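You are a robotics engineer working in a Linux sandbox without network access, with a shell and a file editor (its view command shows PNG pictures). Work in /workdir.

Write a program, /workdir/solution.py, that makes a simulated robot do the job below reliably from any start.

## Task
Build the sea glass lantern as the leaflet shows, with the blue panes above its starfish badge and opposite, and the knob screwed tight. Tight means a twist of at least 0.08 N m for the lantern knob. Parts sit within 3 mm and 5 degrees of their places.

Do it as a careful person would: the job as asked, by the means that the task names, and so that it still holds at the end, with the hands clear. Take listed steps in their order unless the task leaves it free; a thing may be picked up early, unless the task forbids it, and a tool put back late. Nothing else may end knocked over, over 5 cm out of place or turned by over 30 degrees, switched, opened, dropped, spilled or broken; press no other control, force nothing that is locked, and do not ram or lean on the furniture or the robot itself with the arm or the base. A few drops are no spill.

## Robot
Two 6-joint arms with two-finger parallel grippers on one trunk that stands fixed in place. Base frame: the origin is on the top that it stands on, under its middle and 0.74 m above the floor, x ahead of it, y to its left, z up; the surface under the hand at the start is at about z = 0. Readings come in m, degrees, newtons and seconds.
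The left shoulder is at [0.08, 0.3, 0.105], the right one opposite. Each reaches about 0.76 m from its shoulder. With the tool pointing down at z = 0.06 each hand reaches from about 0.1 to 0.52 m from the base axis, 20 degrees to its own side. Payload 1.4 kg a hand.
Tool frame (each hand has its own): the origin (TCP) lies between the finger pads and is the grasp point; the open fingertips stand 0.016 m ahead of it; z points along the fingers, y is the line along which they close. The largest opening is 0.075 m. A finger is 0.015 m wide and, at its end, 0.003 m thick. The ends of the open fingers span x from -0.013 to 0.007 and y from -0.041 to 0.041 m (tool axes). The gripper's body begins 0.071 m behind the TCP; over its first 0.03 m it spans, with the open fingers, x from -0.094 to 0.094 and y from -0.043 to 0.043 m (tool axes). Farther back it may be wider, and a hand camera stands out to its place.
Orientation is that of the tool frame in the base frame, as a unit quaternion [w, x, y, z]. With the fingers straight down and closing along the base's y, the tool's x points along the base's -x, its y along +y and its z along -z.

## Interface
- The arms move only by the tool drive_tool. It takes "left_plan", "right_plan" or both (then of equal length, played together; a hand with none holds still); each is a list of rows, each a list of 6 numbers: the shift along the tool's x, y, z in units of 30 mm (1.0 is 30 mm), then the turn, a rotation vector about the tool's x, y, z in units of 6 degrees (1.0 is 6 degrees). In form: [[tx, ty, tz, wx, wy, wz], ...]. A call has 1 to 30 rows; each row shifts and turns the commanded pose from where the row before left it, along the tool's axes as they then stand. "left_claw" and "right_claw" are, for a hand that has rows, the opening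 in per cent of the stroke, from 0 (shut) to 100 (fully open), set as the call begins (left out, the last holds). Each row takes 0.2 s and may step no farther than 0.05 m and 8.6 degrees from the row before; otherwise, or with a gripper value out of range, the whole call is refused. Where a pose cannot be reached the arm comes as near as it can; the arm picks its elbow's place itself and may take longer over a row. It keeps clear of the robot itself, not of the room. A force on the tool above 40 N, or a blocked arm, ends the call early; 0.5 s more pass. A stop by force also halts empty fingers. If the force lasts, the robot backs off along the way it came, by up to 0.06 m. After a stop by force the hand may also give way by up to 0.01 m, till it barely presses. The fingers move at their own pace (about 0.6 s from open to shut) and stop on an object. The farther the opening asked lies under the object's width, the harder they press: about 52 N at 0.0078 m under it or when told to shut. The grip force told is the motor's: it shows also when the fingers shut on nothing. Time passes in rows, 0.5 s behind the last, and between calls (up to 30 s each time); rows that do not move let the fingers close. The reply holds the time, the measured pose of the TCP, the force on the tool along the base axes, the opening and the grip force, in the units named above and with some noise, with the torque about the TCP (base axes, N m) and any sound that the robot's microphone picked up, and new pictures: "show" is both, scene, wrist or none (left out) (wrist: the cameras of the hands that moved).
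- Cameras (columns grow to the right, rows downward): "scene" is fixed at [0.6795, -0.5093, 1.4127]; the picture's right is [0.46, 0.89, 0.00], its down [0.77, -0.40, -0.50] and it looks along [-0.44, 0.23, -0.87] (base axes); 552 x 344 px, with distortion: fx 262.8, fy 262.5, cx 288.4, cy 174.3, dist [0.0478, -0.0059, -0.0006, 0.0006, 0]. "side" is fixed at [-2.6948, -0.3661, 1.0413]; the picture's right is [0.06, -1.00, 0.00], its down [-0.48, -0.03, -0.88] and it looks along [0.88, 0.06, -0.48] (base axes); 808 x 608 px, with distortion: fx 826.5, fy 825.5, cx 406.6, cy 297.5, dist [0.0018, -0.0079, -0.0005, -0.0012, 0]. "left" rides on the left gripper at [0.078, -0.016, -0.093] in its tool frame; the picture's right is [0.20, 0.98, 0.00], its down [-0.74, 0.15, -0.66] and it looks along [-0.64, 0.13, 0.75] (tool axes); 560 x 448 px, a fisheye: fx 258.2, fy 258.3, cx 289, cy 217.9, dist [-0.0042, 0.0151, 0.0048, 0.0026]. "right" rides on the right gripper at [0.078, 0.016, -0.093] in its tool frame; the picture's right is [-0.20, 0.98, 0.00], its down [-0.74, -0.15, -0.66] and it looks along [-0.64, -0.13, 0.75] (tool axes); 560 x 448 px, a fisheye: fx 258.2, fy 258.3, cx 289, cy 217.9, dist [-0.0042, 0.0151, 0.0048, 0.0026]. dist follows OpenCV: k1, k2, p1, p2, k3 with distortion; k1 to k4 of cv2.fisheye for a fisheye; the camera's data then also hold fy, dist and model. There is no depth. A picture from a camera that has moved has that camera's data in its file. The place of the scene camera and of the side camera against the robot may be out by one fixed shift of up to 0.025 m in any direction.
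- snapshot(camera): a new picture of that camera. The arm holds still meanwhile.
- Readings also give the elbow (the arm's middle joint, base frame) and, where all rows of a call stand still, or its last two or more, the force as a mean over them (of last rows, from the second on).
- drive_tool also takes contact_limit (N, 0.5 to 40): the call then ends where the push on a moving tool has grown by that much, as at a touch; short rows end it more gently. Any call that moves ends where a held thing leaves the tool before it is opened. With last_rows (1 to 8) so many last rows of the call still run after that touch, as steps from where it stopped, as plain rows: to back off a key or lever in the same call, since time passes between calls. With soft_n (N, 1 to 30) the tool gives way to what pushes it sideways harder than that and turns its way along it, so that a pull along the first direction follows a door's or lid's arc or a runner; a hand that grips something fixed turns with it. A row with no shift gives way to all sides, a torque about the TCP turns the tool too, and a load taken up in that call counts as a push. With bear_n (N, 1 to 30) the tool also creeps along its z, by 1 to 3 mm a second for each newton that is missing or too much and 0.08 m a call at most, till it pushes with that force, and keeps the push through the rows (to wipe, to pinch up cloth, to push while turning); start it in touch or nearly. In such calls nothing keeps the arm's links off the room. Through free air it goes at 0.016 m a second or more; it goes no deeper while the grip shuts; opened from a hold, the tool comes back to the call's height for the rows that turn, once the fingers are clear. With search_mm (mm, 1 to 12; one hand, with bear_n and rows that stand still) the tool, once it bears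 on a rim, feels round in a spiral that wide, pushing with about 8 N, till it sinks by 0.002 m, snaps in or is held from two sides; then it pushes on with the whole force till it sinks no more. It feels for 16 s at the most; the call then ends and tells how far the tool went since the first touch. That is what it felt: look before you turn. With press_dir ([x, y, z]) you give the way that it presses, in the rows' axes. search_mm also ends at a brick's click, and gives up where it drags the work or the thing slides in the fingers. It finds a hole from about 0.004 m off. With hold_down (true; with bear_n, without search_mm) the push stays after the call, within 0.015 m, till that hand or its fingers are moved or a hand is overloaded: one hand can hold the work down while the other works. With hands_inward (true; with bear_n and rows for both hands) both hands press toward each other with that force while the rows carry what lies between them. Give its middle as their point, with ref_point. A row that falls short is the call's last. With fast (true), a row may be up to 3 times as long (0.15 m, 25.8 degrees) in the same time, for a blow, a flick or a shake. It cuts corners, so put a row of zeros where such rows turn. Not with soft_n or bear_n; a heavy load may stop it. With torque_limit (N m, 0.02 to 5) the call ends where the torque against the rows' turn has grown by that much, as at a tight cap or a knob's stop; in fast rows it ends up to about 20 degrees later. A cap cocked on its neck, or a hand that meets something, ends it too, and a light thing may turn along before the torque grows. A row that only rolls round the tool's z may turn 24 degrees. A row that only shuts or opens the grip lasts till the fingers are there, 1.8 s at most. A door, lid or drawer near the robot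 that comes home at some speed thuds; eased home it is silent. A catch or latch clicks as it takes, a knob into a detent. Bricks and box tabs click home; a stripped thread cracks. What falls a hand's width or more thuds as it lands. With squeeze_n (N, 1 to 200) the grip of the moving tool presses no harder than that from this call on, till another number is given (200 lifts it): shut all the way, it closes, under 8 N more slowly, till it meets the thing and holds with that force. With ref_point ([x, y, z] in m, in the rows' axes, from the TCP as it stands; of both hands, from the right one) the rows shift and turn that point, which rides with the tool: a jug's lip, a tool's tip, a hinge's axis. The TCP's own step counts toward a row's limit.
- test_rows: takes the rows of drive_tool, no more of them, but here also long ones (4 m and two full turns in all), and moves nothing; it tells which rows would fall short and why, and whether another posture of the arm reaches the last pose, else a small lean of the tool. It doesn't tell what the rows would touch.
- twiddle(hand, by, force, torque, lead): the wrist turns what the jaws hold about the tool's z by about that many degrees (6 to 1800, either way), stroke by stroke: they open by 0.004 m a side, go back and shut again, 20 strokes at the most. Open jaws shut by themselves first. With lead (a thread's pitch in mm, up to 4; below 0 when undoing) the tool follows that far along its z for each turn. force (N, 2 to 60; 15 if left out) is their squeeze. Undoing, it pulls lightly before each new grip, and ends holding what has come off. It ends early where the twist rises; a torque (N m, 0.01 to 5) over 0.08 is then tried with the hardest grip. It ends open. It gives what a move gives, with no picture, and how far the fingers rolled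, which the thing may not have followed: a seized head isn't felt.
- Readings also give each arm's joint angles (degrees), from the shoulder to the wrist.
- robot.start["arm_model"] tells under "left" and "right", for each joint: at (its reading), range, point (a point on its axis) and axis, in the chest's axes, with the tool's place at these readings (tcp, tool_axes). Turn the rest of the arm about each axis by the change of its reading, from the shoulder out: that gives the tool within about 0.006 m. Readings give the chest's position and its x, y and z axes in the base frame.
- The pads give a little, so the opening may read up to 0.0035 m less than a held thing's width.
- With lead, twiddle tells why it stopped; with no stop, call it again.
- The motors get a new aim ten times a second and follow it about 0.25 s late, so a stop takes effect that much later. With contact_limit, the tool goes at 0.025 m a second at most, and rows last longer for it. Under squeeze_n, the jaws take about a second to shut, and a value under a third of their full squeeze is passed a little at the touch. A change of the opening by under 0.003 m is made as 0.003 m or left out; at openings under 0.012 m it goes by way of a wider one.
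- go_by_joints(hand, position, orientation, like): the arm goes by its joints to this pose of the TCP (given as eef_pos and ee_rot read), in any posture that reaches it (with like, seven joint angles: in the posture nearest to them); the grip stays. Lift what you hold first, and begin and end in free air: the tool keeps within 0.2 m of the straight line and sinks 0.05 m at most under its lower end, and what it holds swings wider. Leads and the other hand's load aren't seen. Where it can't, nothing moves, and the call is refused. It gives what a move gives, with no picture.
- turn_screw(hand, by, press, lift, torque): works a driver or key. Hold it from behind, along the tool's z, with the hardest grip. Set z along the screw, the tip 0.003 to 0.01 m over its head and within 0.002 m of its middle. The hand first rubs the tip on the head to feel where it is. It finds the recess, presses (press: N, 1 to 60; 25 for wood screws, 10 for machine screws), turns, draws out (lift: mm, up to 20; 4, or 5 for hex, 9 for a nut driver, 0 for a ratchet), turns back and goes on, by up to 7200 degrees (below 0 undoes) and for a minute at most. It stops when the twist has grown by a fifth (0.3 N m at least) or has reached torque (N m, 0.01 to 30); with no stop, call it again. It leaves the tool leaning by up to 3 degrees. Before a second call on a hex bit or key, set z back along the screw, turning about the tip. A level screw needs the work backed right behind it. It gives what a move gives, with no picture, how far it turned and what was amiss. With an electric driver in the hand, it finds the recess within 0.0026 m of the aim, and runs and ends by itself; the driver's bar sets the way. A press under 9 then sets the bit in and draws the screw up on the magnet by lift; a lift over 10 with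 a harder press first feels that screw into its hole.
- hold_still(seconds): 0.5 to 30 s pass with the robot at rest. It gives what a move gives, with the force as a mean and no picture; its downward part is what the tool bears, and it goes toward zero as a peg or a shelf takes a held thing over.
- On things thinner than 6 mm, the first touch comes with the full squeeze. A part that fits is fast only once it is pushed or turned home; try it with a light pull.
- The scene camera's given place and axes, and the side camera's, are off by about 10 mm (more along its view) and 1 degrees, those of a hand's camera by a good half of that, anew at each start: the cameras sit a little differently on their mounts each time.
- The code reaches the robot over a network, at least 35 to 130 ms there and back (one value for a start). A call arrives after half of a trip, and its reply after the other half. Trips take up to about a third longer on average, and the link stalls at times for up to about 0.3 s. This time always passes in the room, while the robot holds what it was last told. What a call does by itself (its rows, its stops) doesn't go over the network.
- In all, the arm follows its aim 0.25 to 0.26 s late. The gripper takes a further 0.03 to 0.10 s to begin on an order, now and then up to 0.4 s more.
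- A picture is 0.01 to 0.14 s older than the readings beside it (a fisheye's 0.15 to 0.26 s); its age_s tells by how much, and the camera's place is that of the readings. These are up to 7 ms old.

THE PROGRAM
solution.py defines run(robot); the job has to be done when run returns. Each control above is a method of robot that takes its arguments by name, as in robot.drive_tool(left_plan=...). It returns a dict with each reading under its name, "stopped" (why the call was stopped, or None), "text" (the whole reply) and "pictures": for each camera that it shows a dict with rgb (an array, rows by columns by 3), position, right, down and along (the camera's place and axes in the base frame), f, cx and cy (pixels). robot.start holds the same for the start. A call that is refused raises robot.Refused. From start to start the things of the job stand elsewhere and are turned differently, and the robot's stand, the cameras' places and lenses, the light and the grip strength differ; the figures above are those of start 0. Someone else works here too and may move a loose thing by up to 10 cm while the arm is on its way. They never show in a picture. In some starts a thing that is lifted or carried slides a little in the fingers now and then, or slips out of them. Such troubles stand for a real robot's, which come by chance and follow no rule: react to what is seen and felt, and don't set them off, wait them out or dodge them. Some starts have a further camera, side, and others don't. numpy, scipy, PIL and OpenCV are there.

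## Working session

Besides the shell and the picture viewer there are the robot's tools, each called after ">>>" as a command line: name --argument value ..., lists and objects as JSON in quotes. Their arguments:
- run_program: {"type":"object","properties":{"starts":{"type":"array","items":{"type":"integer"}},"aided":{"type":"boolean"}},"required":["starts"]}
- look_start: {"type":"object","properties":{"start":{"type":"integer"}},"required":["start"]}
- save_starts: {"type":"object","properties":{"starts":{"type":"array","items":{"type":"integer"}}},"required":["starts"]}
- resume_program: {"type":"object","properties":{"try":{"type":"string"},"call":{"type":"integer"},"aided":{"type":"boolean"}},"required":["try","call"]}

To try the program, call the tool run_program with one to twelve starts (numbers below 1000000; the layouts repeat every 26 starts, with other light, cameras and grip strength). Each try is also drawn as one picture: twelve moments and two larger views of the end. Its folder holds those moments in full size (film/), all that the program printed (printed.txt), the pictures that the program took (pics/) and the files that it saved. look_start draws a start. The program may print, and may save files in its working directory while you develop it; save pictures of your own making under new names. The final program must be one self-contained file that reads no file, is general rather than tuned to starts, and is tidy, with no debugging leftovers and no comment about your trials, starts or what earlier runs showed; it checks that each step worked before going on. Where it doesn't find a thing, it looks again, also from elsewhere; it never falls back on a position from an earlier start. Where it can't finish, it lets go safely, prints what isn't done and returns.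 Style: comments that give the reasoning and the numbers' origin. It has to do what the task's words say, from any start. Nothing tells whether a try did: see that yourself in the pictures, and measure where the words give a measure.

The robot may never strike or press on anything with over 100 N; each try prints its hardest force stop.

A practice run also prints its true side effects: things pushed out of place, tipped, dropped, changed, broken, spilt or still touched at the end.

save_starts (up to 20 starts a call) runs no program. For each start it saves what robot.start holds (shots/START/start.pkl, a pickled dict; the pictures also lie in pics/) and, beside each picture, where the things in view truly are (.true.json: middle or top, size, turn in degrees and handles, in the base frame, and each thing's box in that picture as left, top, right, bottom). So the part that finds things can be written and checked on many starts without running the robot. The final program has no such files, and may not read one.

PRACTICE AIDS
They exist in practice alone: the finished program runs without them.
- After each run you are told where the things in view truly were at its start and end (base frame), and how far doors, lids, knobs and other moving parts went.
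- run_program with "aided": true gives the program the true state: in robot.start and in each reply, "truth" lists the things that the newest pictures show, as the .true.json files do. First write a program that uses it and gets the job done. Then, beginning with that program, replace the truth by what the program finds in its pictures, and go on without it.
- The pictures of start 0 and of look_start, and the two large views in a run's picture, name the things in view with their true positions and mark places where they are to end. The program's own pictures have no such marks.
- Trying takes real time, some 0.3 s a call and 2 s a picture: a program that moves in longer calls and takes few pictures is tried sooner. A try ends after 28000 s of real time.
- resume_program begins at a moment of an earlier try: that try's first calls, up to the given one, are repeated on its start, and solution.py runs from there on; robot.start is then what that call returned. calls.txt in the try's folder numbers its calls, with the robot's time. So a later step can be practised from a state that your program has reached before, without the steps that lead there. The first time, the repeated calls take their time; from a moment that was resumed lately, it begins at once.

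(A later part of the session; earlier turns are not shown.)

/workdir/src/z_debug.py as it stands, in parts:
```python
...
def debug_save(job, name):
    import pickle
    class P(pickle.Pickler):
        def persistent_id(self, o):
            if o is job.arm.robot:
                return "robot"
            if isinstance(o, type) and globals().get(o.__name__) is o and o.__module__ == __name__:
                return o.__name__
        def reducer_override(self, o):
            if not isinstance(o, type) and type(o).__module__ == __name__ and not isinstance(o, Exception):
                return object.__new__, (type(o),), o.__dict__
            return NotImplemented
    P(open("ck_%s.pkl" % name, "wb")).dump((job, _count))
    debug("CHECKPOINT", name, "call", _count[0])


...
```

```bash
cd /workdir; ls -l --time-style=full-iso runs/021_start*/log.txt runs/021_start*/L001.jpg | cut -c30-; for s in 27 30 29 36; do echo "--- $s"; grep "=====\|TROUBLE\|GAVE\|refind\|choose\|CHECKP\|TRIAL\|stopped\|sweep\|landed\|pulled" runs/021_start$s/log.txt | grep -v "TRIAL \[0. 0.\]" | sed 's/goal 1 .*//; s/=====.*//; s/CHECKPOINT/CK/' | cut -c1-170 | tr '\n' ';' | sed 's/CK/\nCK/g; s/;;/;/g'; echo; done
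```

```text
25 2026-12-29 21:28:48.201738848 +0000 runs/021_start27/L001.jpg
43 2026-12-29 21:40:28.565768388 +0000 runs/021_start27/log.txt
31 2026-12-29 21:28:50.102408137 +0000 runs/021_start29/L001.jpg
72 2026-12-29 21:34:32.025753350 +0000 runs/021_start29/log.txt
37 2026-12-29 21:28:49.017738882 +0000 runs/021_start30/L001.jpg
53 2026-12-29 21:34:23.269752980 +0000 runs/021_start30/log.txt
09 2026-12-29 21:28:46.884240685 +0000 runs/021_start36/L001.jpg
55 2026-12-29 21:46:42.469784158 +0000 runs/021_start36/log.txt
--- 27
;refind candle holder moved 0.6 tilt 0;choose candle holder cost 1.8 tilt 0 height 24 ;
CK 1 call 36;refind candle moved 0.7 tilt 1;choose candle cost 0.5 tilt 0 height 39 ;
CK 2 call 59;choose post cost 7.9 tilt 62 height 80 ;
CK 3 call 77;choose post cost 8.9 tilt 56 height 111 ;
CK 4 call 95;choose post cost 5.6 tilt 40 height 73 ;
CK 5 call 113;choose post cost 5.2 tilt 32 height 73 ;
CK 6 call 128;choose blue pane cost 11.8 tilt 65 height 73 ;
CK 7 call 156;choose blue pane cost 4.3 tilt 45 height 76 ;
CK 8 call 183;choose green pane cost 2.6 tilt 30 height 87 ;
CK 9 call 200;choose green pane cost 1.3 tilt 25 height 87 ;
CK 10 call 217;choose top frame cost 1.9 tilt -20 height 21 ;
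CK 11 call 233;choose roof cost 1.9 tilt 25 height 53 ;
CK 12 call 249;refind knob moved 2.5 tilt 0;choose knob cost 0.1 tilt 35 height 26 ;landed 8.440140501736067;pulled 14.193602420382048 roof 0.07441467905897059;landed 7.364440023838001;pulled 7.563524630813542 roof 5.171640673514139;
CK 13 call 279;sweep 85 -45 45.00000000011461;GAVE UP no straight way for the hand;
--- 30
;refind candle holder moved 6.2 tilt 23;choose candle holder cost 1.9 tilt -10 height 26 ;  #21 t64 rows 6  F [-6.  2. 25.] w 71.1/0 dq [-2.9 -1.6 -2.5  6.6 -5.7 -0.3] stopped in row 5 (right hand): the force on the tool passed its limit at 63 N (the readings ;TROUBLE stopped in row 5 (right hand): the force on the tool passed its limit at 63 N (the readings are from after the stop) (hand on the robot's body); the commanded pos;refind candle holder moved 3.0 tilt 19;refind base moved 0.2 tilt 0;choose candle holder cost 3.1 tilt -10 height 26 ;  #39 t111 rows 6  F [-3.  4. 17.] w 71.4/0 dq [ 1.2 -1.5 -3.2  7.2 -2.6  1.7] stopped in row 5 (right hand): the force on the tool passed its limit at 62 N (the readings;TROUBLE stopped in row 5 (right hand): the force on the tool passed its limit at 62 N (the readings are from after the stop) (hand on the robot's body); the commanded pos;refind candle holder moved 0.3 tilt 15;refind base moved 0.0 tilt 0;choose candle holder cost 6.2 tilt -20 height 27 ;  #56 t156 rows 5  F [-4.  2. 17.] w 71.4/0 dq [ 2.  -0.9 -3.1  6.5 -4.1  2.8] stopped in row 3 (right hand): the force on the tool passed its limit at 52 N (the readings;TROUBLE stopped in row 3 (right hand): the force on the tool passed its limit at 52 N (the readings are from after the stop) (hand on the robot's body); the commanded pos;refind candle holder moved 0.8 tilt 18;refind base moved 0.0 tilt 0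;choose candle holder cost 2.6 tilt -20 height 27 ;TROUBLE stopped in row 3 (right hand): the force on the tool passed its limit at 44 N (the readings are from after the stop) (hand on the robot's body); the commanded pos;refind candle holder moved 1.6 tilt 25;refind base moved 0.1 tilt 0;choose candle holder cost 2.6 tilt -20 height 27 ;TROUBLE the fingers did not close on the candle holder;refind candle holder moved 4.7 tilt 28;refind base moved 0.1 tilt 0;choose candle holder cost 4.3 tilt 20 height 29 ;
CK 1 call 120;refind candle moved 3.6 tilt 18;choose candle cost 1.3 tilt 0 height 39 ;
CK 2 call 142;choose post cost 7.3 tilt 60 height 80 ;TROUBLE the arm cannot go straight there;GAVE UP no place to lay the post down;
--- 29
;refind candle holder moved 1.9 tilt 0;choose candle holder cost 1.8 tilt -10 height 26 ;TROUBLE the candle holder cannot be put in as it is held;refind candle holder moved 2.5 tilt 1;refind base moved 0.2 tilt 0;choose candle holder cost 2.7 tilt -10 height 26 ;
CK 1 call 59;refind candle moved 3.9 tilt 89;choose candle cost 5.5 tilt -50 height 43 ;TROUBLE the fingers did not close on the candle;refind candle moved 5.5 tilt 91;refind base moved 0.2 tilt 0;choose candle cost 8.4 tilt -50 height 43 ;TROUBLE the fingers did not close on the candle;refind candle moved 1.8 tilt 91;refind base moved 0.1 tilt 0;choose candle cost 8.9 tilt -50 height 43 ;TROUBLE the fingers did not close on the candle;refind candle moved 4.0 tilt 92;refind base moved 0.2 tilt 0;choose candle cost 7.3 tilt -50 height 43 ;TROUBLE the fingers did not close on the candle;refind candle moved 17.2 tilt 85;refind base moved 0.2 tilt 0;choose candle cost 13.3 tilt 60 height 37 ;TROUBLE the candle cannot be put in as it is held;refind candle moved 0.2 tilt 90;refind base moved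 0.1 tilt 0;choose candle cost 18.5 tilt 60 height 37 ;TROUBLE no straight way for the hand;refind candle moved 0.2 tilt 90;refind base moved 0.1 tilt 0;GAVE UP candle: no straight way for the hand;
--- 36
;refind candle holder moved 1.3 tilt 1;choose candle holder cost 1.8 tilt 0 height 24 ;  #26 t72 rows 17  F [-0.  1. -2.] w 29.4/0 dq [ 22.6 -19.3  16.3 -13.   -2.   22.6] stopped in row 5 (right hand): the held thing left the tool; the commanded pose is no;TROUBLE the candle holder slipped out of the fingers;refind candle holder moved 115.4 tilt 22;refind base moved 0.3 tilt 0;choose candle holder cost 7.5 tilt 20 height 29 ;TROUBLE the candle holder is not where it was;refind candle holder moved 9.4 tilt 13;refind base moved 0.1 tilt 0;choose candle holder cost 5.9 tilt 0 height 28 ;
CK 1 call 67;refind candle moved 1.1 tilt 2;choose candle cost 0.5 tilt 0 height 39 ;
CK 2 call 86;choose post cost 7.6 tilt 62 height 80 ;
CK 3 call 103;choose post cost 8.1 tilt 52 height 101 ;
CK 4 call 122;choose post cost 5.5 tilt 38 height 73 ;TROUBLE the arm cannot go straight there;refind post board moved 0.3 tilt 0;refind post moved 2.2 tilt 6;refind base moved 2.2 tilt 0;choose post cost 6.5 tilt 40 height 83 ;TROUBLE the arm cannot go straight there;TRIAL [1.25 0.  ];TRIAL [-1.25  0.  ];TRIAL [0.   1.25];TRIAL [ 0.   -1.25];TRIAL [1.25 1.25];TRIAL [-1.25 -1.25];refind post board moved 0.1 tilt 0;refind post moved 1.7 tilt 2;refind base moved 0.6 tilt 0;choose post cost 6.4 tilt 42 height 83 ;
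CK 5 call 225;choose post cost 5.1 tilt 30 height 73 ;TROUBLE a move was refused (row 1 steps farther than a row can; nothing moved);refind post board moved 3.3 tilt 2;refind post moved 0.1 tilt 0;refind base moved 0.1 tilt 0;choose post cost 5.6 tilt 36 height 73 ;
CK 6 call 257;choose blue pane cost 9.8 tilt 50 height 56 ;
CK 7 call 286;choose blue pane cost 3.9 tilt 45 height 76 ;
CK 8 call 307;choose green pane cost 1.3 tilt 30 height 87 ;
CK 9 call 331;choose green pane cost 1.1 tilt 25 height 87 ;
CK 10 call 352;choose top frame cost 1.7 tilt -15 height 20 ;TRIAL [1.75 0.  ];TRIAL [-1.75  0.  ];TRIAL [0.   1.75];TRIAL [ 0.   -1.75];TRIAL [1.75 1.75];TRIAL [-1.75 -1.75];TRIAL [ 1.75 -1.75];TRIAL [-1.75  1.75];TROUBLE the top frame does not go in;  #420 t877 rows 24  F [-2. -2. -1.] w 0.0/40 dq [  2.6   0.1  -9.7   6.5   8.4 -11.8] stopped in row 20 (right hand): the held thing left the tool; the commanded pose is;refind top frame moved 92.9 tilt 5;GAVE UP the base is not to be seen;
```

```bash
cd /workdir; ls; wc -l src/*.py
```

```text
ba.py
build.py
cal1.pkl
cal1b.pkl
cal1c.pkl
cal3.pkl
cal3b.pkl
col.pkl
crop.py
dev.py
dev0.py
dev1.py
dev2.py
exp
feas.py
mont.py
old
pics
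plot.py
runs
shapefit.py
shapes_dev.py
shots
solution.py
src
start0
t.py
t10.py
t11.py
t12.py
t13.py
t14.py
t2.py
t3.py
t4.py
t5.py
t6.py
t7.py
t8.py
t9.py
tab.py
v
    92 src/a_geom.py
   171 src/b_shape.py
    89 src/c_view.py
   187 src/d_parts.py
    90 src/e_belief.py
   130 src/f_chain.py
   108 src/g_fit.py
   173 src/h_search.py
   234 src/i_world.py
   182 src/j_plan.py
   169 src/k_arm.py
   158 src/l_kit.py
   116 src/m_grip.py
   180 src/n_move.py
   270 src/o_job.py
    79 src/z_debug.py
  2428 total
```

```bash
cd /workdir; cat src/a_geom.py src/b_shape.py src/c_view.py src/d_parts.py
```

```text
from contextlib import suppress
from functools import cached_property, lru_cache

import cv2
import numpy as np
from scipy.linalg import block_diag
from scipy.sparse.csgraph import dijkstra
from scipy.spatial import ConvexHull
from scipy.spatial.transform import Rotation

MM = 0.001
DEG = np.pi / 180
EX, EY, EZ = np.eye(3)


# ----------------------------------------------------------------------------------------------
# Poses. A pose is a 4 x 4 matrix; a twist is (shift, rotation vector).
# ----------------------------------------------------------------------------------------------

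def rot(vector):
    return cv2.Rodrigues(np.asarray(vector, float))[0]


def rotvec(R):
    return Rotation.from_matrix(R).as_rotvec()


def pose(position=(0, 0, 0), R=None):
    T = np.eye(4)
    T[:3, 3] = position
    if R is not None:
        T[:3, :3] = R
    return T


def shift(x=0.0, y=0.0, z=0.0):
    return pose((x, y, z))


def spin(degrees, axis=EZ):
    return pose(R=rot(np.asarray(axis) * degrees * DEG))


def inv(T):
    return pose(-T[:3, :3].T @ T[:3, 3], T[:3, :3].T)


def apply(T, points):
    """Points under one pose, or under each of a stack of poses."""
    moved = np.asarray(points, T.dtype) @ np.swapaxes(T[..., :3, :3], -1, -2)
    return moved + (T[..., None, :3, 3] if np.ndim(points) > 1 else T[..., :3, 3])


def from_twist(twist):
    return pose(twist[:3], rot(twist[3:]))


def to_twist(T):
    return np.r_[T[:3, 3], rotvec(T[:3, :3])]


def adjoint(T):
    """Carries a twist from T's own axes into the axes that T is given in."""
    A = np.zeros((6, 6))
    A[:3, :3] = A[3:, 3:] = T[:3, :3]
    A[:3, 3:] = np.cross(T[:3, 3], T[:3, :3].T).T
    return A


def unit(v):
    v = np.asarray(v, float)
    return v / (np.linalg.norm(v, axis=-1, keepdims=True) + 1e-12)


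def wrap(degrees, period=360.0):
    return (degrees + period / 2) % period - period / 2


def heading(v):
    return np.arctan2(v[1], v[0]) / DEG


def angle_between(a, b):
    return np.arccos(np.clip(unit(a) @ unit(b), -1, 1)) / DEG


def blend(A, B, share):
    """The pose that lies this share of the way from A to B."""
    turn = rotvec(B[:3, :3] @ A[:3, :3].T)
    return pose(A[:3, 3] + share * (B[:3, 3] - A[:3, 3]), rot(share * turn) @ A[:3, :3])




# ----------------------------------------------------------------------------------------------
# Shapes: convex solids (for hiding and for collisions) and edges (to be matched in pictures).
# ----------------------------------------------------------------------------------------------

CORNERS = ((1, 1), (-1, 1), (-1, -1), (1, -1))


class Shape:
    """Built from measures in mm, kept in m. `dark` is the side of an edge known to be darker."""

    def __init__(self, paint="pale", period=90, tilts=(0,), rough=1):
        self.paint = paint              # the colour of the solids added next
        self.period = period            # the turn about z after which it looks the same; 0: round
        self.tilts = tilts              # the turns about x at which it can rest on a table
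        self.rough = rough              # how much less exact than usual its measures are
        self.solids = []                # (convex hull, colour)
        self.mantles = []               # round walls, whose outline depends on the view
        self.points, self.tangents, self.dark = (np.zeros((0, 3)) for _ in range(3))
        self.line = np.zeros(0, int)    # which edge each point belongs to
        self.lines = 0
        self.blunt = []                 # the edges that show only where they bound the shape

    def solid(self, corners):
        self.solids.append((ConvexHull(np.array(corners, float) * MM), self.paint))

    def block(self, x, y, z):
        self.solid([(a, b, c) for a in x for b in y for c in z])

    def drum(self, *rims):
        """A convex round solid through rims given as (radius, z)."""
        a = np.arange(16) * np.pi / 8
        self.solid([(r * np.cos(t), r * np.sin(t), z) for r, z in rims for t in a])

    def tube(self, inner, outer, z):
        for k in range(8):
            a = (k + np.array([0, 0.5, 1])) * np.pi / 4
            wall = [(outer, t) for t in a] + [(inner / np.cos(np.pi / 8), t) for t in a[::2]]
            self.solid([(r * np.cos(t), r * np.sin(t), h) for r, t in wall for h in z])

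    def _add(self, points, tangents, dark):
        self.points = np.vstack([self.points, points * MM])
        self.tangents = np.vstack([self.tangents, np.broadcast_to(unit(tangents), points.shape)])
        self.dark = np.vstack([self.dark, np.broadcast_to(dark, points.shape)])
        self.line = np.r_[self.line, np.full(len(points), self.lines)]
        self.lines += 1

    def edge(self, a, b, count, dark=(0, 0, 0)):
        a, b = np.array(a, float), np.array(b, float)
        share = (np.arange(count) + 1.0) / (count + 1)
        self._add(a + share[:, None] * (b - a), b - a, np.array(dark, float))

    def square(self, half, z, count, at=(0, 0), dark=0):
        """The four sides of a level square; dark is +1 for darker inside, -1 for outside."""
        for k in range(4):
            out, side = rot(EZ * k * np.pi / 2)[:, :2].T
            middle = np.array([*at, z]) + half * out
            self.edge(middle - half * side, middle + half * side, count, -dark * out)

    def rectangle(self, x, y, z):
        for k in (0, 1):
            self.edge((x[0], y[k], z), (x[1], y[k], z), int(x[1] - x[0]) // 12 + 1)
            self.edge((x[k], y[0], z), (x[k], y[1], z), int(y[1] - y[0]) // 12 + 1)

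    def uprights(self, half, z, count):
        for x, y in CORNERS:
            self.edge((x * half, y * half, z[0]), (x * half, y * half, z[1]), count)

    def circle(self, radius, z, count, dark=0):
        for a in np.split(np.arange(count) * 2 * np.pi / count, 4):
            out = np.c_[np.cos(a), np.sin(a), 0 * a]
            self._add(radius * out + z * EZ, np.cross(EZ, out), -dark * out)

    def shoulder(self, radius, z, count):
        self.circle(radius, z, count)
        self.blunt += range(self.lines - 4, self.lines)

    def mantle(self, low, high, count):
        """The wall between two rims, each (radius, z)."""
        self.mantles.append((np.array(low) * MM, np.array(high) * MM, count))

    def include(self, other, T):
        """Adds another shape's solids and straight edges, at pose T."""
        self.solids += [(ConvexHull(apply(T, hull.points)), paint) for hull, paint in other.solids]
        for k in range(other.lines):
            on = other.line == k
            self._add(apply(T, other.points[on]) / MM, other.tangents[on] @ T[:3, :3].T,
                      other.dark[on] @ T[:3, :3].T)

    def finish(self):
        """Packs the solids' planes into arrays, padded with planes that cut nothing."""
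        planes = [np.unique(hull.equations.round(7), axis=0) for hull, _ in self.solids]
        self.normals = np.zeros((len(planes), max(map(len, planes)), 3), np.float32)
        self.offsets = np.ones(self.normals.shape[:2], np.float32)
        for k, own in enumerate(planes):
            self.normals[k, :len(own)], self.offsets[k, :len(own)] = own[:, :3], -own[:, 3]
        self.corners = np.vstack([hull.points for hull, _ in self.solids])
        self.low, self.high = self.corners.min(0), self.corners.max(0)
        self.middle = (self.low + self.high) / 2
        self.radius = np.linalg.norm(self.corners - self.middle, axis=1).max()
        self.loose = self.radius < 0.1      # a part, not the base, a board or the leaflet
        return self

    @cached_property
    def skin(self):
        """Points strewn evenly over the surface, with their normals and colours."""
        triangles = np.vstack([hull.points[hull.simplices] for hull, _ in self.solids])
        normals = np.vstack([hull.equations[:, :3] for hull, _ in self.solids])
        paints = np.concatenate([[list(COLOURS).index(paint)] * hull.nsimplex
                                 for hull, paint in self.solids])
        sides = triangles[:, 1:] - triangles[:, :1]
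        area = np.linalg.norm(np.cross(sides[:, 0], sides[:, 1]), axis=1)
        random = np.random.default_rng(0)
        k = random.choice(len(area), 3000, p=area / area.sum())
        points = (random.dirichlet((1, 1, 1), len(k))[:, None] @ triangles[k])[:, 0]
        bare = self.distance(points + 0.2 * MM * normals[k]) > 0
        return points[bare], normals[k][bare], paints[k][bare]

    @cached_property
    def cloud(self):
        """Corners and surface points some 6 mm apart, to be tested against other shapes."""
        points = np.vstack([self.corners, self.points, self.skin[0]])
        return points[np.unique(np.floor(points / (6 * MM)), axis=0, return_index=True)[1]]

    def resting(self, yaw, tilt):
        """The pose in which it lies on the plane z = 0, with its middle over the origin."""
        T = spin(yaw) @ spin(tilt, EX)
        return shift(*-apply(T, self.middle)[:2], -apply(T, self.corners)[:, 2].min()) @ T

    def edges(self, eye):
        """Points, tangents, dark sides and edge numbers, with the outlines as seen from eye."""
        parts = [(self.points, self.tangents, self.dark, self.line)]
        for k, ((r0, z0), (r1, z1), count) in enumerate(self.mantles):
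            # The line of sight grazes a cone where it lies in the cone's tangent plane.
            reach = (r0 + (r1 - r0) * (eye[2] - z0) / (z1 - z0)) / (np.hypot(*eye[:2]) + 1e-9)
            for side in (0, 1) if abs(reach) < 0.9 else ():
                a = np.arctan2(eye[1], eye[0]) + (2 * side - 1) * np.arccos(reach)
                out = np.array([np.cos(a), np.sin(a), 0])
                low, high = r0 * out + z0 * EZ, r1 * out + z1 * EZ
                points = low + np.outer((np.arange(count) + 1.0) / (count + 1), high - low)
                parts.append((points, np.tile(unit(high - low), (count, 1)), points * 0,
                              np.full(count, self.lines + 2 * k + side)))
        return [np.concatenate(column) for column in zip(*parts)]

    def shows(self, eye, points, line):
        """Which of its own edge points can be made out from eye."""
        behind = points + np.isin(line, self.blunt)[:, None] * 3 * MM * unit(points - eye)
        return ~self.hides(eye, behind, -0.15 * MM)

    def hides(self, eye, points, grow):
        """Which points lie behind or in the shape, grown by `grow`, as seen from eye."""
        rays = points - eye
        share = np.clip(rays @ (self.middle - eye) / (rays * rays).sum(1), 0, 1)
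        miss = np.linalg.norm(eye + share[:, None] * rays - self.middle, axis=1)
        near = np.flatnonzero(miss < self.radius + 2 * abs(grow))
        hidden = np.zeros(len(points), bool)
        if len(near):
            room = (self.offsets + grow - self.normals @ eye).astype(np.float32)[..., None]
            slope = self.normals @ rays[near].T.astype(np.float32)
            slope[slope == 0] = 1e-12
            cut = room / slope
            enter = np.maximum(np.where(slope < 0, cut, 0).max(1), 0)
            leave = np.minimum(np.where(slope > 0, cut, 1).min(1), 1)
            hidden[near] = (enter < leave).any(0)
        return hidden

    def distance(self, points):
        """A lower bound of each point's distance from the shape; below zero inside."""
        gaps = self.normals @ points.T.astype(np.float32) - self.offsets[..., None]
        return gaps.max(1).min(0)
# ----------------------------------------------------------------------------------------------
# Pictures of a hand's fisheye camera.
# ----------------------------------------------------------------------------------------------

# Each colour's mean and spread in warmth, (R - B) / max, and in greenness, (G - (R + B) / 2) / max,
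# in a picture balanced so that the lantern base's top is white.
COLOURS = {
    "pale": [(0.0, 0.09, 0.0, 0.04)],
    "cream": [(0.11, 0.08, 0.02, 0.035)],
    "slate": [(-0.12, 0.16, 0.0, 0.04)],
    "wood": [(0.28, 0.07, 0.03, 0.025)],
    "brass": [(0.72, 0.2, 0.09, 0.07), (0.33, 0.12, 0.135, 0.04)],      # dull, and shining
    "flame": [(0.48, 0.12, 0.04, 0.04)],
    "teal": [(-0.3, 0.1, 0.135, 0.05)],
    "blue": [(-0.5, 0.25, -0.03, 0.06)],
    "green": [(0.05, 0.12, 0.33, 0.15)],
}
COLOURS["glass"] = COLOURS["blue"] + COLOURS["green"]


class Picture:
    def __init__(self, data):
        self.focal = np.array([data["f"], data.get("fy", data["f"])])
        self.centre = np.array([data["cx"], data["cy"]])
        self.dist = np.array(data["dist"], float)
        self.rgb = np.asarray(data["rgb"], np.float32)[..., :3]
        # Edges are sought in brightness and two colour differences. Shading and wood grain
        # hardly show in the latter, so they count a little more.
        mix = np.array([[0.3, 0.5, 0.2], [0.9, -0.9, 0], [0.45, 0.45, -0.9]], np.float32)
        self.channels = self.rgb @ mix.T
        rows, columns = np.indices(self.rgb.shape[:2])
        lit = cv2.blur(self.rgb.max(2), (3, 3)) > 12
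        rim = np.hypot(columns - self.centre[0], rows - self.centre[1]) > 0.95 * self.focal[0]
        self.valid = cv2.erode((lit | ~rim).astype(np.uint8), np.ones((7, 7), np.uint8),
                               borderValue=0, borderType=cv2.BORDER_CONSTANT)

    def colours(self, white):
        """How well each pixel agrees with each of the colours, from 0 to 1."""
        r, g, b = np.moveaxis(cv2.GaussianBlur(self.rgb, (0, 0), 0.8) / np.float32(white), 2, 0)
        top = np.maximum(np.maximum(r, g), b) + 1e-3
        warm, green = (r - b) / top, (g - (r + b) / 2) / top
        return np.stack([np.max([np.exp(-0.5 * (((warm - w) / dw) ** 2 + ((green - n) / dn) ** 2) ** 2 / 3)
                                 for w, dw, n, dn in kinds], 0) for kinds in COLOURS.values()], 2)

    def project(self, X):
        """Pixels of points given in the camera's axes."""
        r = np.hypot(X[..., 0], X[..., 1]) + 1e-12
        t = np.minimum(np.arctan2(r, X[..., 2]), 1.6)
        t2, k = t * t, self.dist
        scale = t * (1 + t2 * (k[0] + t2 * (k[1] + t2 * (k[2] + t2 * k[3])))) / r
        return self.centre + self.focal * X[..., :2] * scale[..., None]

    def rays(self, pixels):
        xy = (np.asarray(pixels, float) - self.centre) / self.focal
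        d = np.linalg.norm(xy, axis=-1) + 1e-12
        t, k = d, self.dist
        for _ in range(8):
            t2 = t * t
            t = d / (1 + t2 * (k[0] + t2 * (k[1] + t2 * (k[2] + t2 * k[3]))))
        return np.concatenate([xy * (np.sin(t) / d)[..., None], np.cos(t)[..., None]], -1)

    def at(self, image, pixels):
        """The image's values at the nearest pixels; zero outside."""
        x, y = np.rint(pixels[..., 0]).astype(int), np.rint(pixels[..., 1]).astype(int)
        inside = (x >= 0) & (y >= 0) & (x < image.shape[1]) & (y < image.shape[0])
        values = image[np.where(inside, y, 0), np.where(inside, x, 0)]
        values[~inside] = 0
        return values

    def peaks(self, pixels, normals, dark, reach):
        """The sharpest steps within `reach` pixels across each edge point: their offsets and
        their strengths (0 to 1). A step of the wrong sense counts as none."""
        across = np.arange(-2 * reach - 3, 2 * reach + 4) / 2
        total = 0
        for along in (-1.2, 0, 1.2):
            spots = (pixels + along * normals[:, ::-1] * (1, -1))[:, None] \
                + across[:, None] * normals[:, None]
            total = total + cv2.remap(self.channels, spots.astype(np.float32), None,
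                                      cv2.INTER_CUBIC, borderMode=cv2.BORDER_REPLICATE)
        kernel = np.array([[-0.5, -1.5, -2, 0, 2, 1.5, 0.5]], np.float32) / 19.5
        change = cv2.filter2D(total, -1, kernel)[:, 3:-3]           # grey levels per pixel
        size = np.where(change[..., 0] * dark[:, None] > 0, 0, np.linalg.norm(change, axis=2))
        before, top, after = size[:, :-2], size[:, 1:-1], size[:, 2:]
        where = across[4:-4] + 0.25 * (before - after) / np.minimum(before - 2 * top + after, -1e-6)
        # Grain gives steps of about 1.5; a plain edge gives 5 to 40.
        strength = ((top > before) & (top >= after)) * np.clip((top - 1.5) / (top + 5), 0, 1)
        best = np.argsort(-strength, 1)[:, :2 + reach // 3]
        return (np.take_along_axis(a, best, 1).astype(np.float32)
                for a in (where.clip(-reach, reach), strength))


# ----------------------------------------------------------------------------------------------
# The kit's parts and the hand, in mm as measured in close pictures. Each part's origin is the
# middle of its underside.
# ----------------------------------------------------------------------------------------------

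STROKE = 75 * MM    # the fingers' largest opening
PITCH = 48          # of the posts, from the lantern's middle
DECK = 32           # the base's top
CAP = 51            # the top of the roof's cap, on which the knob comes to sit
BOARD = 8           # the boards' thickness
SLOTS = (-84, -28, 28, 84)
POST_RACKS = [((75, 114), (-104, 104), 24)]
PANE_RACKS = [((-105, -45), (y - 6, y + 6), 22) for y in SLOTS]
POST_SEATS = [shift(96 * MM, y * MM, BOARD * MM) for y in SLOTS]
PANE_SEATS = [shift(-74.5 * MM, y * MM, BOARD * MM) for y in SLOTS]


def base_shape():
    s = Shape("slate")
    s.block((-75, 75), (-75, 75), (0, 13))
    s.paint = "pale"
    s.block((-68, 68), (-68, 68), (13, DECK))
    s.paint = "brass"
    s.tube(26, 28.7, (DECK, 38))
    s.square(75, 13, 20)
    s.square(75, 0, 10)
    s.square(68, DECK, 24)
    s.square(68, 13, 14, dark=-1)
    for x, y in CORNERS:
        s.square(9.15, DECK, 4, (x * PITCH, y * PITCH), dark=1)
    s.circle(26, 38, 24)
    s.circle(28.7, 38, 24)
    s.circle(26, DECK, 24, dark=-1)
    s.circle(28.7, DECK, 24, dark=1)
    return s.finish()


def board_shape(racks, load=None, seats=()):
    s = Shape("wood", 360, rough=4)
    s.block((-130, 130), (-120, 120), (0, BOARD))
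    s.rectangle((-130, 130), (-120, 120), BOARD)
    s.rectangle((-130, 130), (-120, 120), 0)
    for x, y, top in racks:
        s.block(x, y, (BOARD, top))
        s.rectangle(x, y, top)
    for seat in seats:
        s.include(load, seat)
    return s.finish()


def post_shape():
    s = Shape("cream", 90, (0, 90))
    s.block((-9, 9), (-9, 9), (0, 112.4))
    s.drum((4, 112.4), (4, 116), (1.5, 122.5))
    s.uprights(9, (0, 112.4), 16)
    for k in range(4):
        out, side = rot(EZ * k * np.pi / 2)[:, :2].T
        s.edge(9 * out - 9 * side, 9 * out + 9 * side, 4)
        s.edge(9 * out - 2.2 * side + 18.4 * EZ, 9 * out + 2.2 * side + 18.4 * EZ, 2, dark=EZ)
        for e in (-1, 1):
            groove = 9 * out + 2.2 * e * side
            s.edge(groove + 18 * EZ, groove + 104 * EZ, 12, dark=-e * side)
            s.edge(9 * out + 4 * e * side + 112.4 * EZ, 9 * (out + e * side) + 112.4 * EZ, 2)
    s.mantle((4, 112.4), (4, 117), 3)
    return s.finish()


def pane_shape(colour):
    s = Shape(colour, 180, (0, 90))
    s.block((-42.5, 42.5), (-2, 2), (0, 94))
    for y in (-2, 2):
        for z in (0, 94):
            s.edge((-42.5, y, z), (42.5, y, z), 14)
        for x in (-42.5, 42.5):
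            s.edge((x, y, 0), (x, y, 94), 14)
    # The hand's camera sees a held pane edge on, and then only its corners tell where it ends.
    for x, z in ((-42.5, 0), (42.5, 0), (-42.5, 94), (42.5, 94)):
        s.edge((x, -2, z), (x, 2, z), 3)
    return s.finish()


def frame_shape():
    s = Shape()
    for e in (-1, 1):
        s.block((-60, 60), (36 * e, 60 * e), (0, 10))
        s.block((36 * e, 60 * e), (-36, 36), (0, 10))
    for z in (0, 10):
        s.square(60, z, 18)
        s.square(36, z, 12)
    s.uprights(60, (0, 10), 2)
    for x, y in CORNERS:
        s.square(4.6, 10, 2, (x * PITCH, y * PITCH), dark=1)
    return s.finish()


def roof_shape():
    s = Shape("teal")
    s.solid([(x * r, y * r, z) for x, y in CORNERS for r, z in ((64, 8), (64, 11), (19.1, 31.6))])
    s.block((-35, 35), (-35, 35), (0, 8))
    s.block((-17.9, 17.9), (-17.9, 17.9), (31.6, CAP))
    s.paint = "brass"
    s.drum((2.7, CAP), (2.7, 59.5), (1.5, 61))
    s.square(64, 11, 20)
    s.square(17.9, CAP, 8)
    s.square(17.9, 31.6, 8)
    s.uprights(17.9, (31.6, CAP), 4)
    for x, y in CORNERS:
        s.edge((64 * x, 64 * y, 11), (19.1 * x, 19.1 * y, 31.6), 10)
    s.mantle((2.7, CAP), (2.7, 59.5), 4)
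    s.shoulder(1.5, 61, 12)
    return s.finish()


def holder_shape():
    s = Shape("brass", 0, (0, 90, 180))
    s.tube(20.3, 25, (0, 22))
    s.drum((25, 0), (25, 3))
    s.circle(25, 22, 40)
    s.circle(20.3, 22, 32)
    s.circle(25, 0, 32)
    s.circle(20.3, 3, 24)
    s.mantle((25, 0), (25, 22), 6)
    return s.finish()


def candle_shape():
    s = Shape("cream", 0, (0, 90))
    s.drum((19, 0), (19, 41))
    s.paint = "flame"
    s.drum((2, 41), (4, 48), (1, 58))
    s.circle(19, 41, 32)
    s.circle(19, 0, 32)
    s.mantle((19, 0), (19, 41), 10)
    return s.finish()


def knob_shape():
    s = Shape("brass", 0, (0, 92, 146, 180))
    collar, body = [(10.85, 0), (10.85, 9.85)], [(13.75, 12), (13.75, 25.4), (5.9, 30.55)]
    s.drum(*collar)
    s.paint = "pale"
    s.drum((11, 9.85), *body)
    s.circle(*collar[0], 32)
    s.circle(11, 9.85, 32, dark=-1)
    for rim in body:
        s.shoulder(*rim, 28)
    s.mantle(*collar, 4)
    s.mantle(*body[:2], 5)
    s.mantle(*body[1:], 3)
    return s.finish()


def leaflet_shape(w=210, d=150, h=265):
    """The sheet leans back from its lower edge, on a stand."""
    s = Shape("pale", 360, rough=25)
    s.solid([(x, y, z) for x in (-w, w) for y, z in ((0, 0), (d, h), (193, 0))])
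    s.edge((-w, 0, 0), (w, 0, 0), 30)
    s.edge((-w, d, h), (w, d, h), 20)
    for x in (-w, w):
        s.edge((x, 0, 0), (x, d, h), 24)
    return s.finish()


@lru_cache(None)
def hand_shape(opening):
    """Fingers and gripper body in the tool's axes; the opening in mm."""
    s = Shape()
    for side in (-1, 1):
        def at(x, y, z):
            return x, side * (y + opening / 2), z
        tip, kink, knee = at(6.6, 2.85, 15.8), at(6.6, 7.63, -11.2), at(6.6, 23.07, -48.3)
        front, root = at(6.6, -0.73, 15.8), at(6.6, 3.9, -60)
        back, heel = at(-3.75, -0.73, 15.8), at(-48.7, 2.4, -32)
        waist = [kink, at(6.6, 0.9, -11.2), at(-29.1, 1, -11.2)]
        s.solid([tip, front, back, at(-3.75, 2.85, 15.8)] + waist)
        s.solid(waist + [knee, heel, root, at(6.6, 23, -63), at(-48.7, 20, -63), at(-48.7, 4, -63)])
        s.solid([heel] + [at(x, y, z) for x in (-48.7, -100) for y in (4, 20) for z in (-45, -63)])
        s.edge(tip, kink, 8, dark=-side * EY)
        s.edge(kink, knee, 12, dark=-side * EY)
        s.edge(tip, front, 2, dark=-EZ)
        s.edge(back, heel, 12, dark=EX)
        s.edge(front, root, 14)
    s.block((-100, 7), (-47, 47), (-90, -62))
    s.block((-71, -17), (-27, 27), (-190, -90))
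    return s.finish()
```

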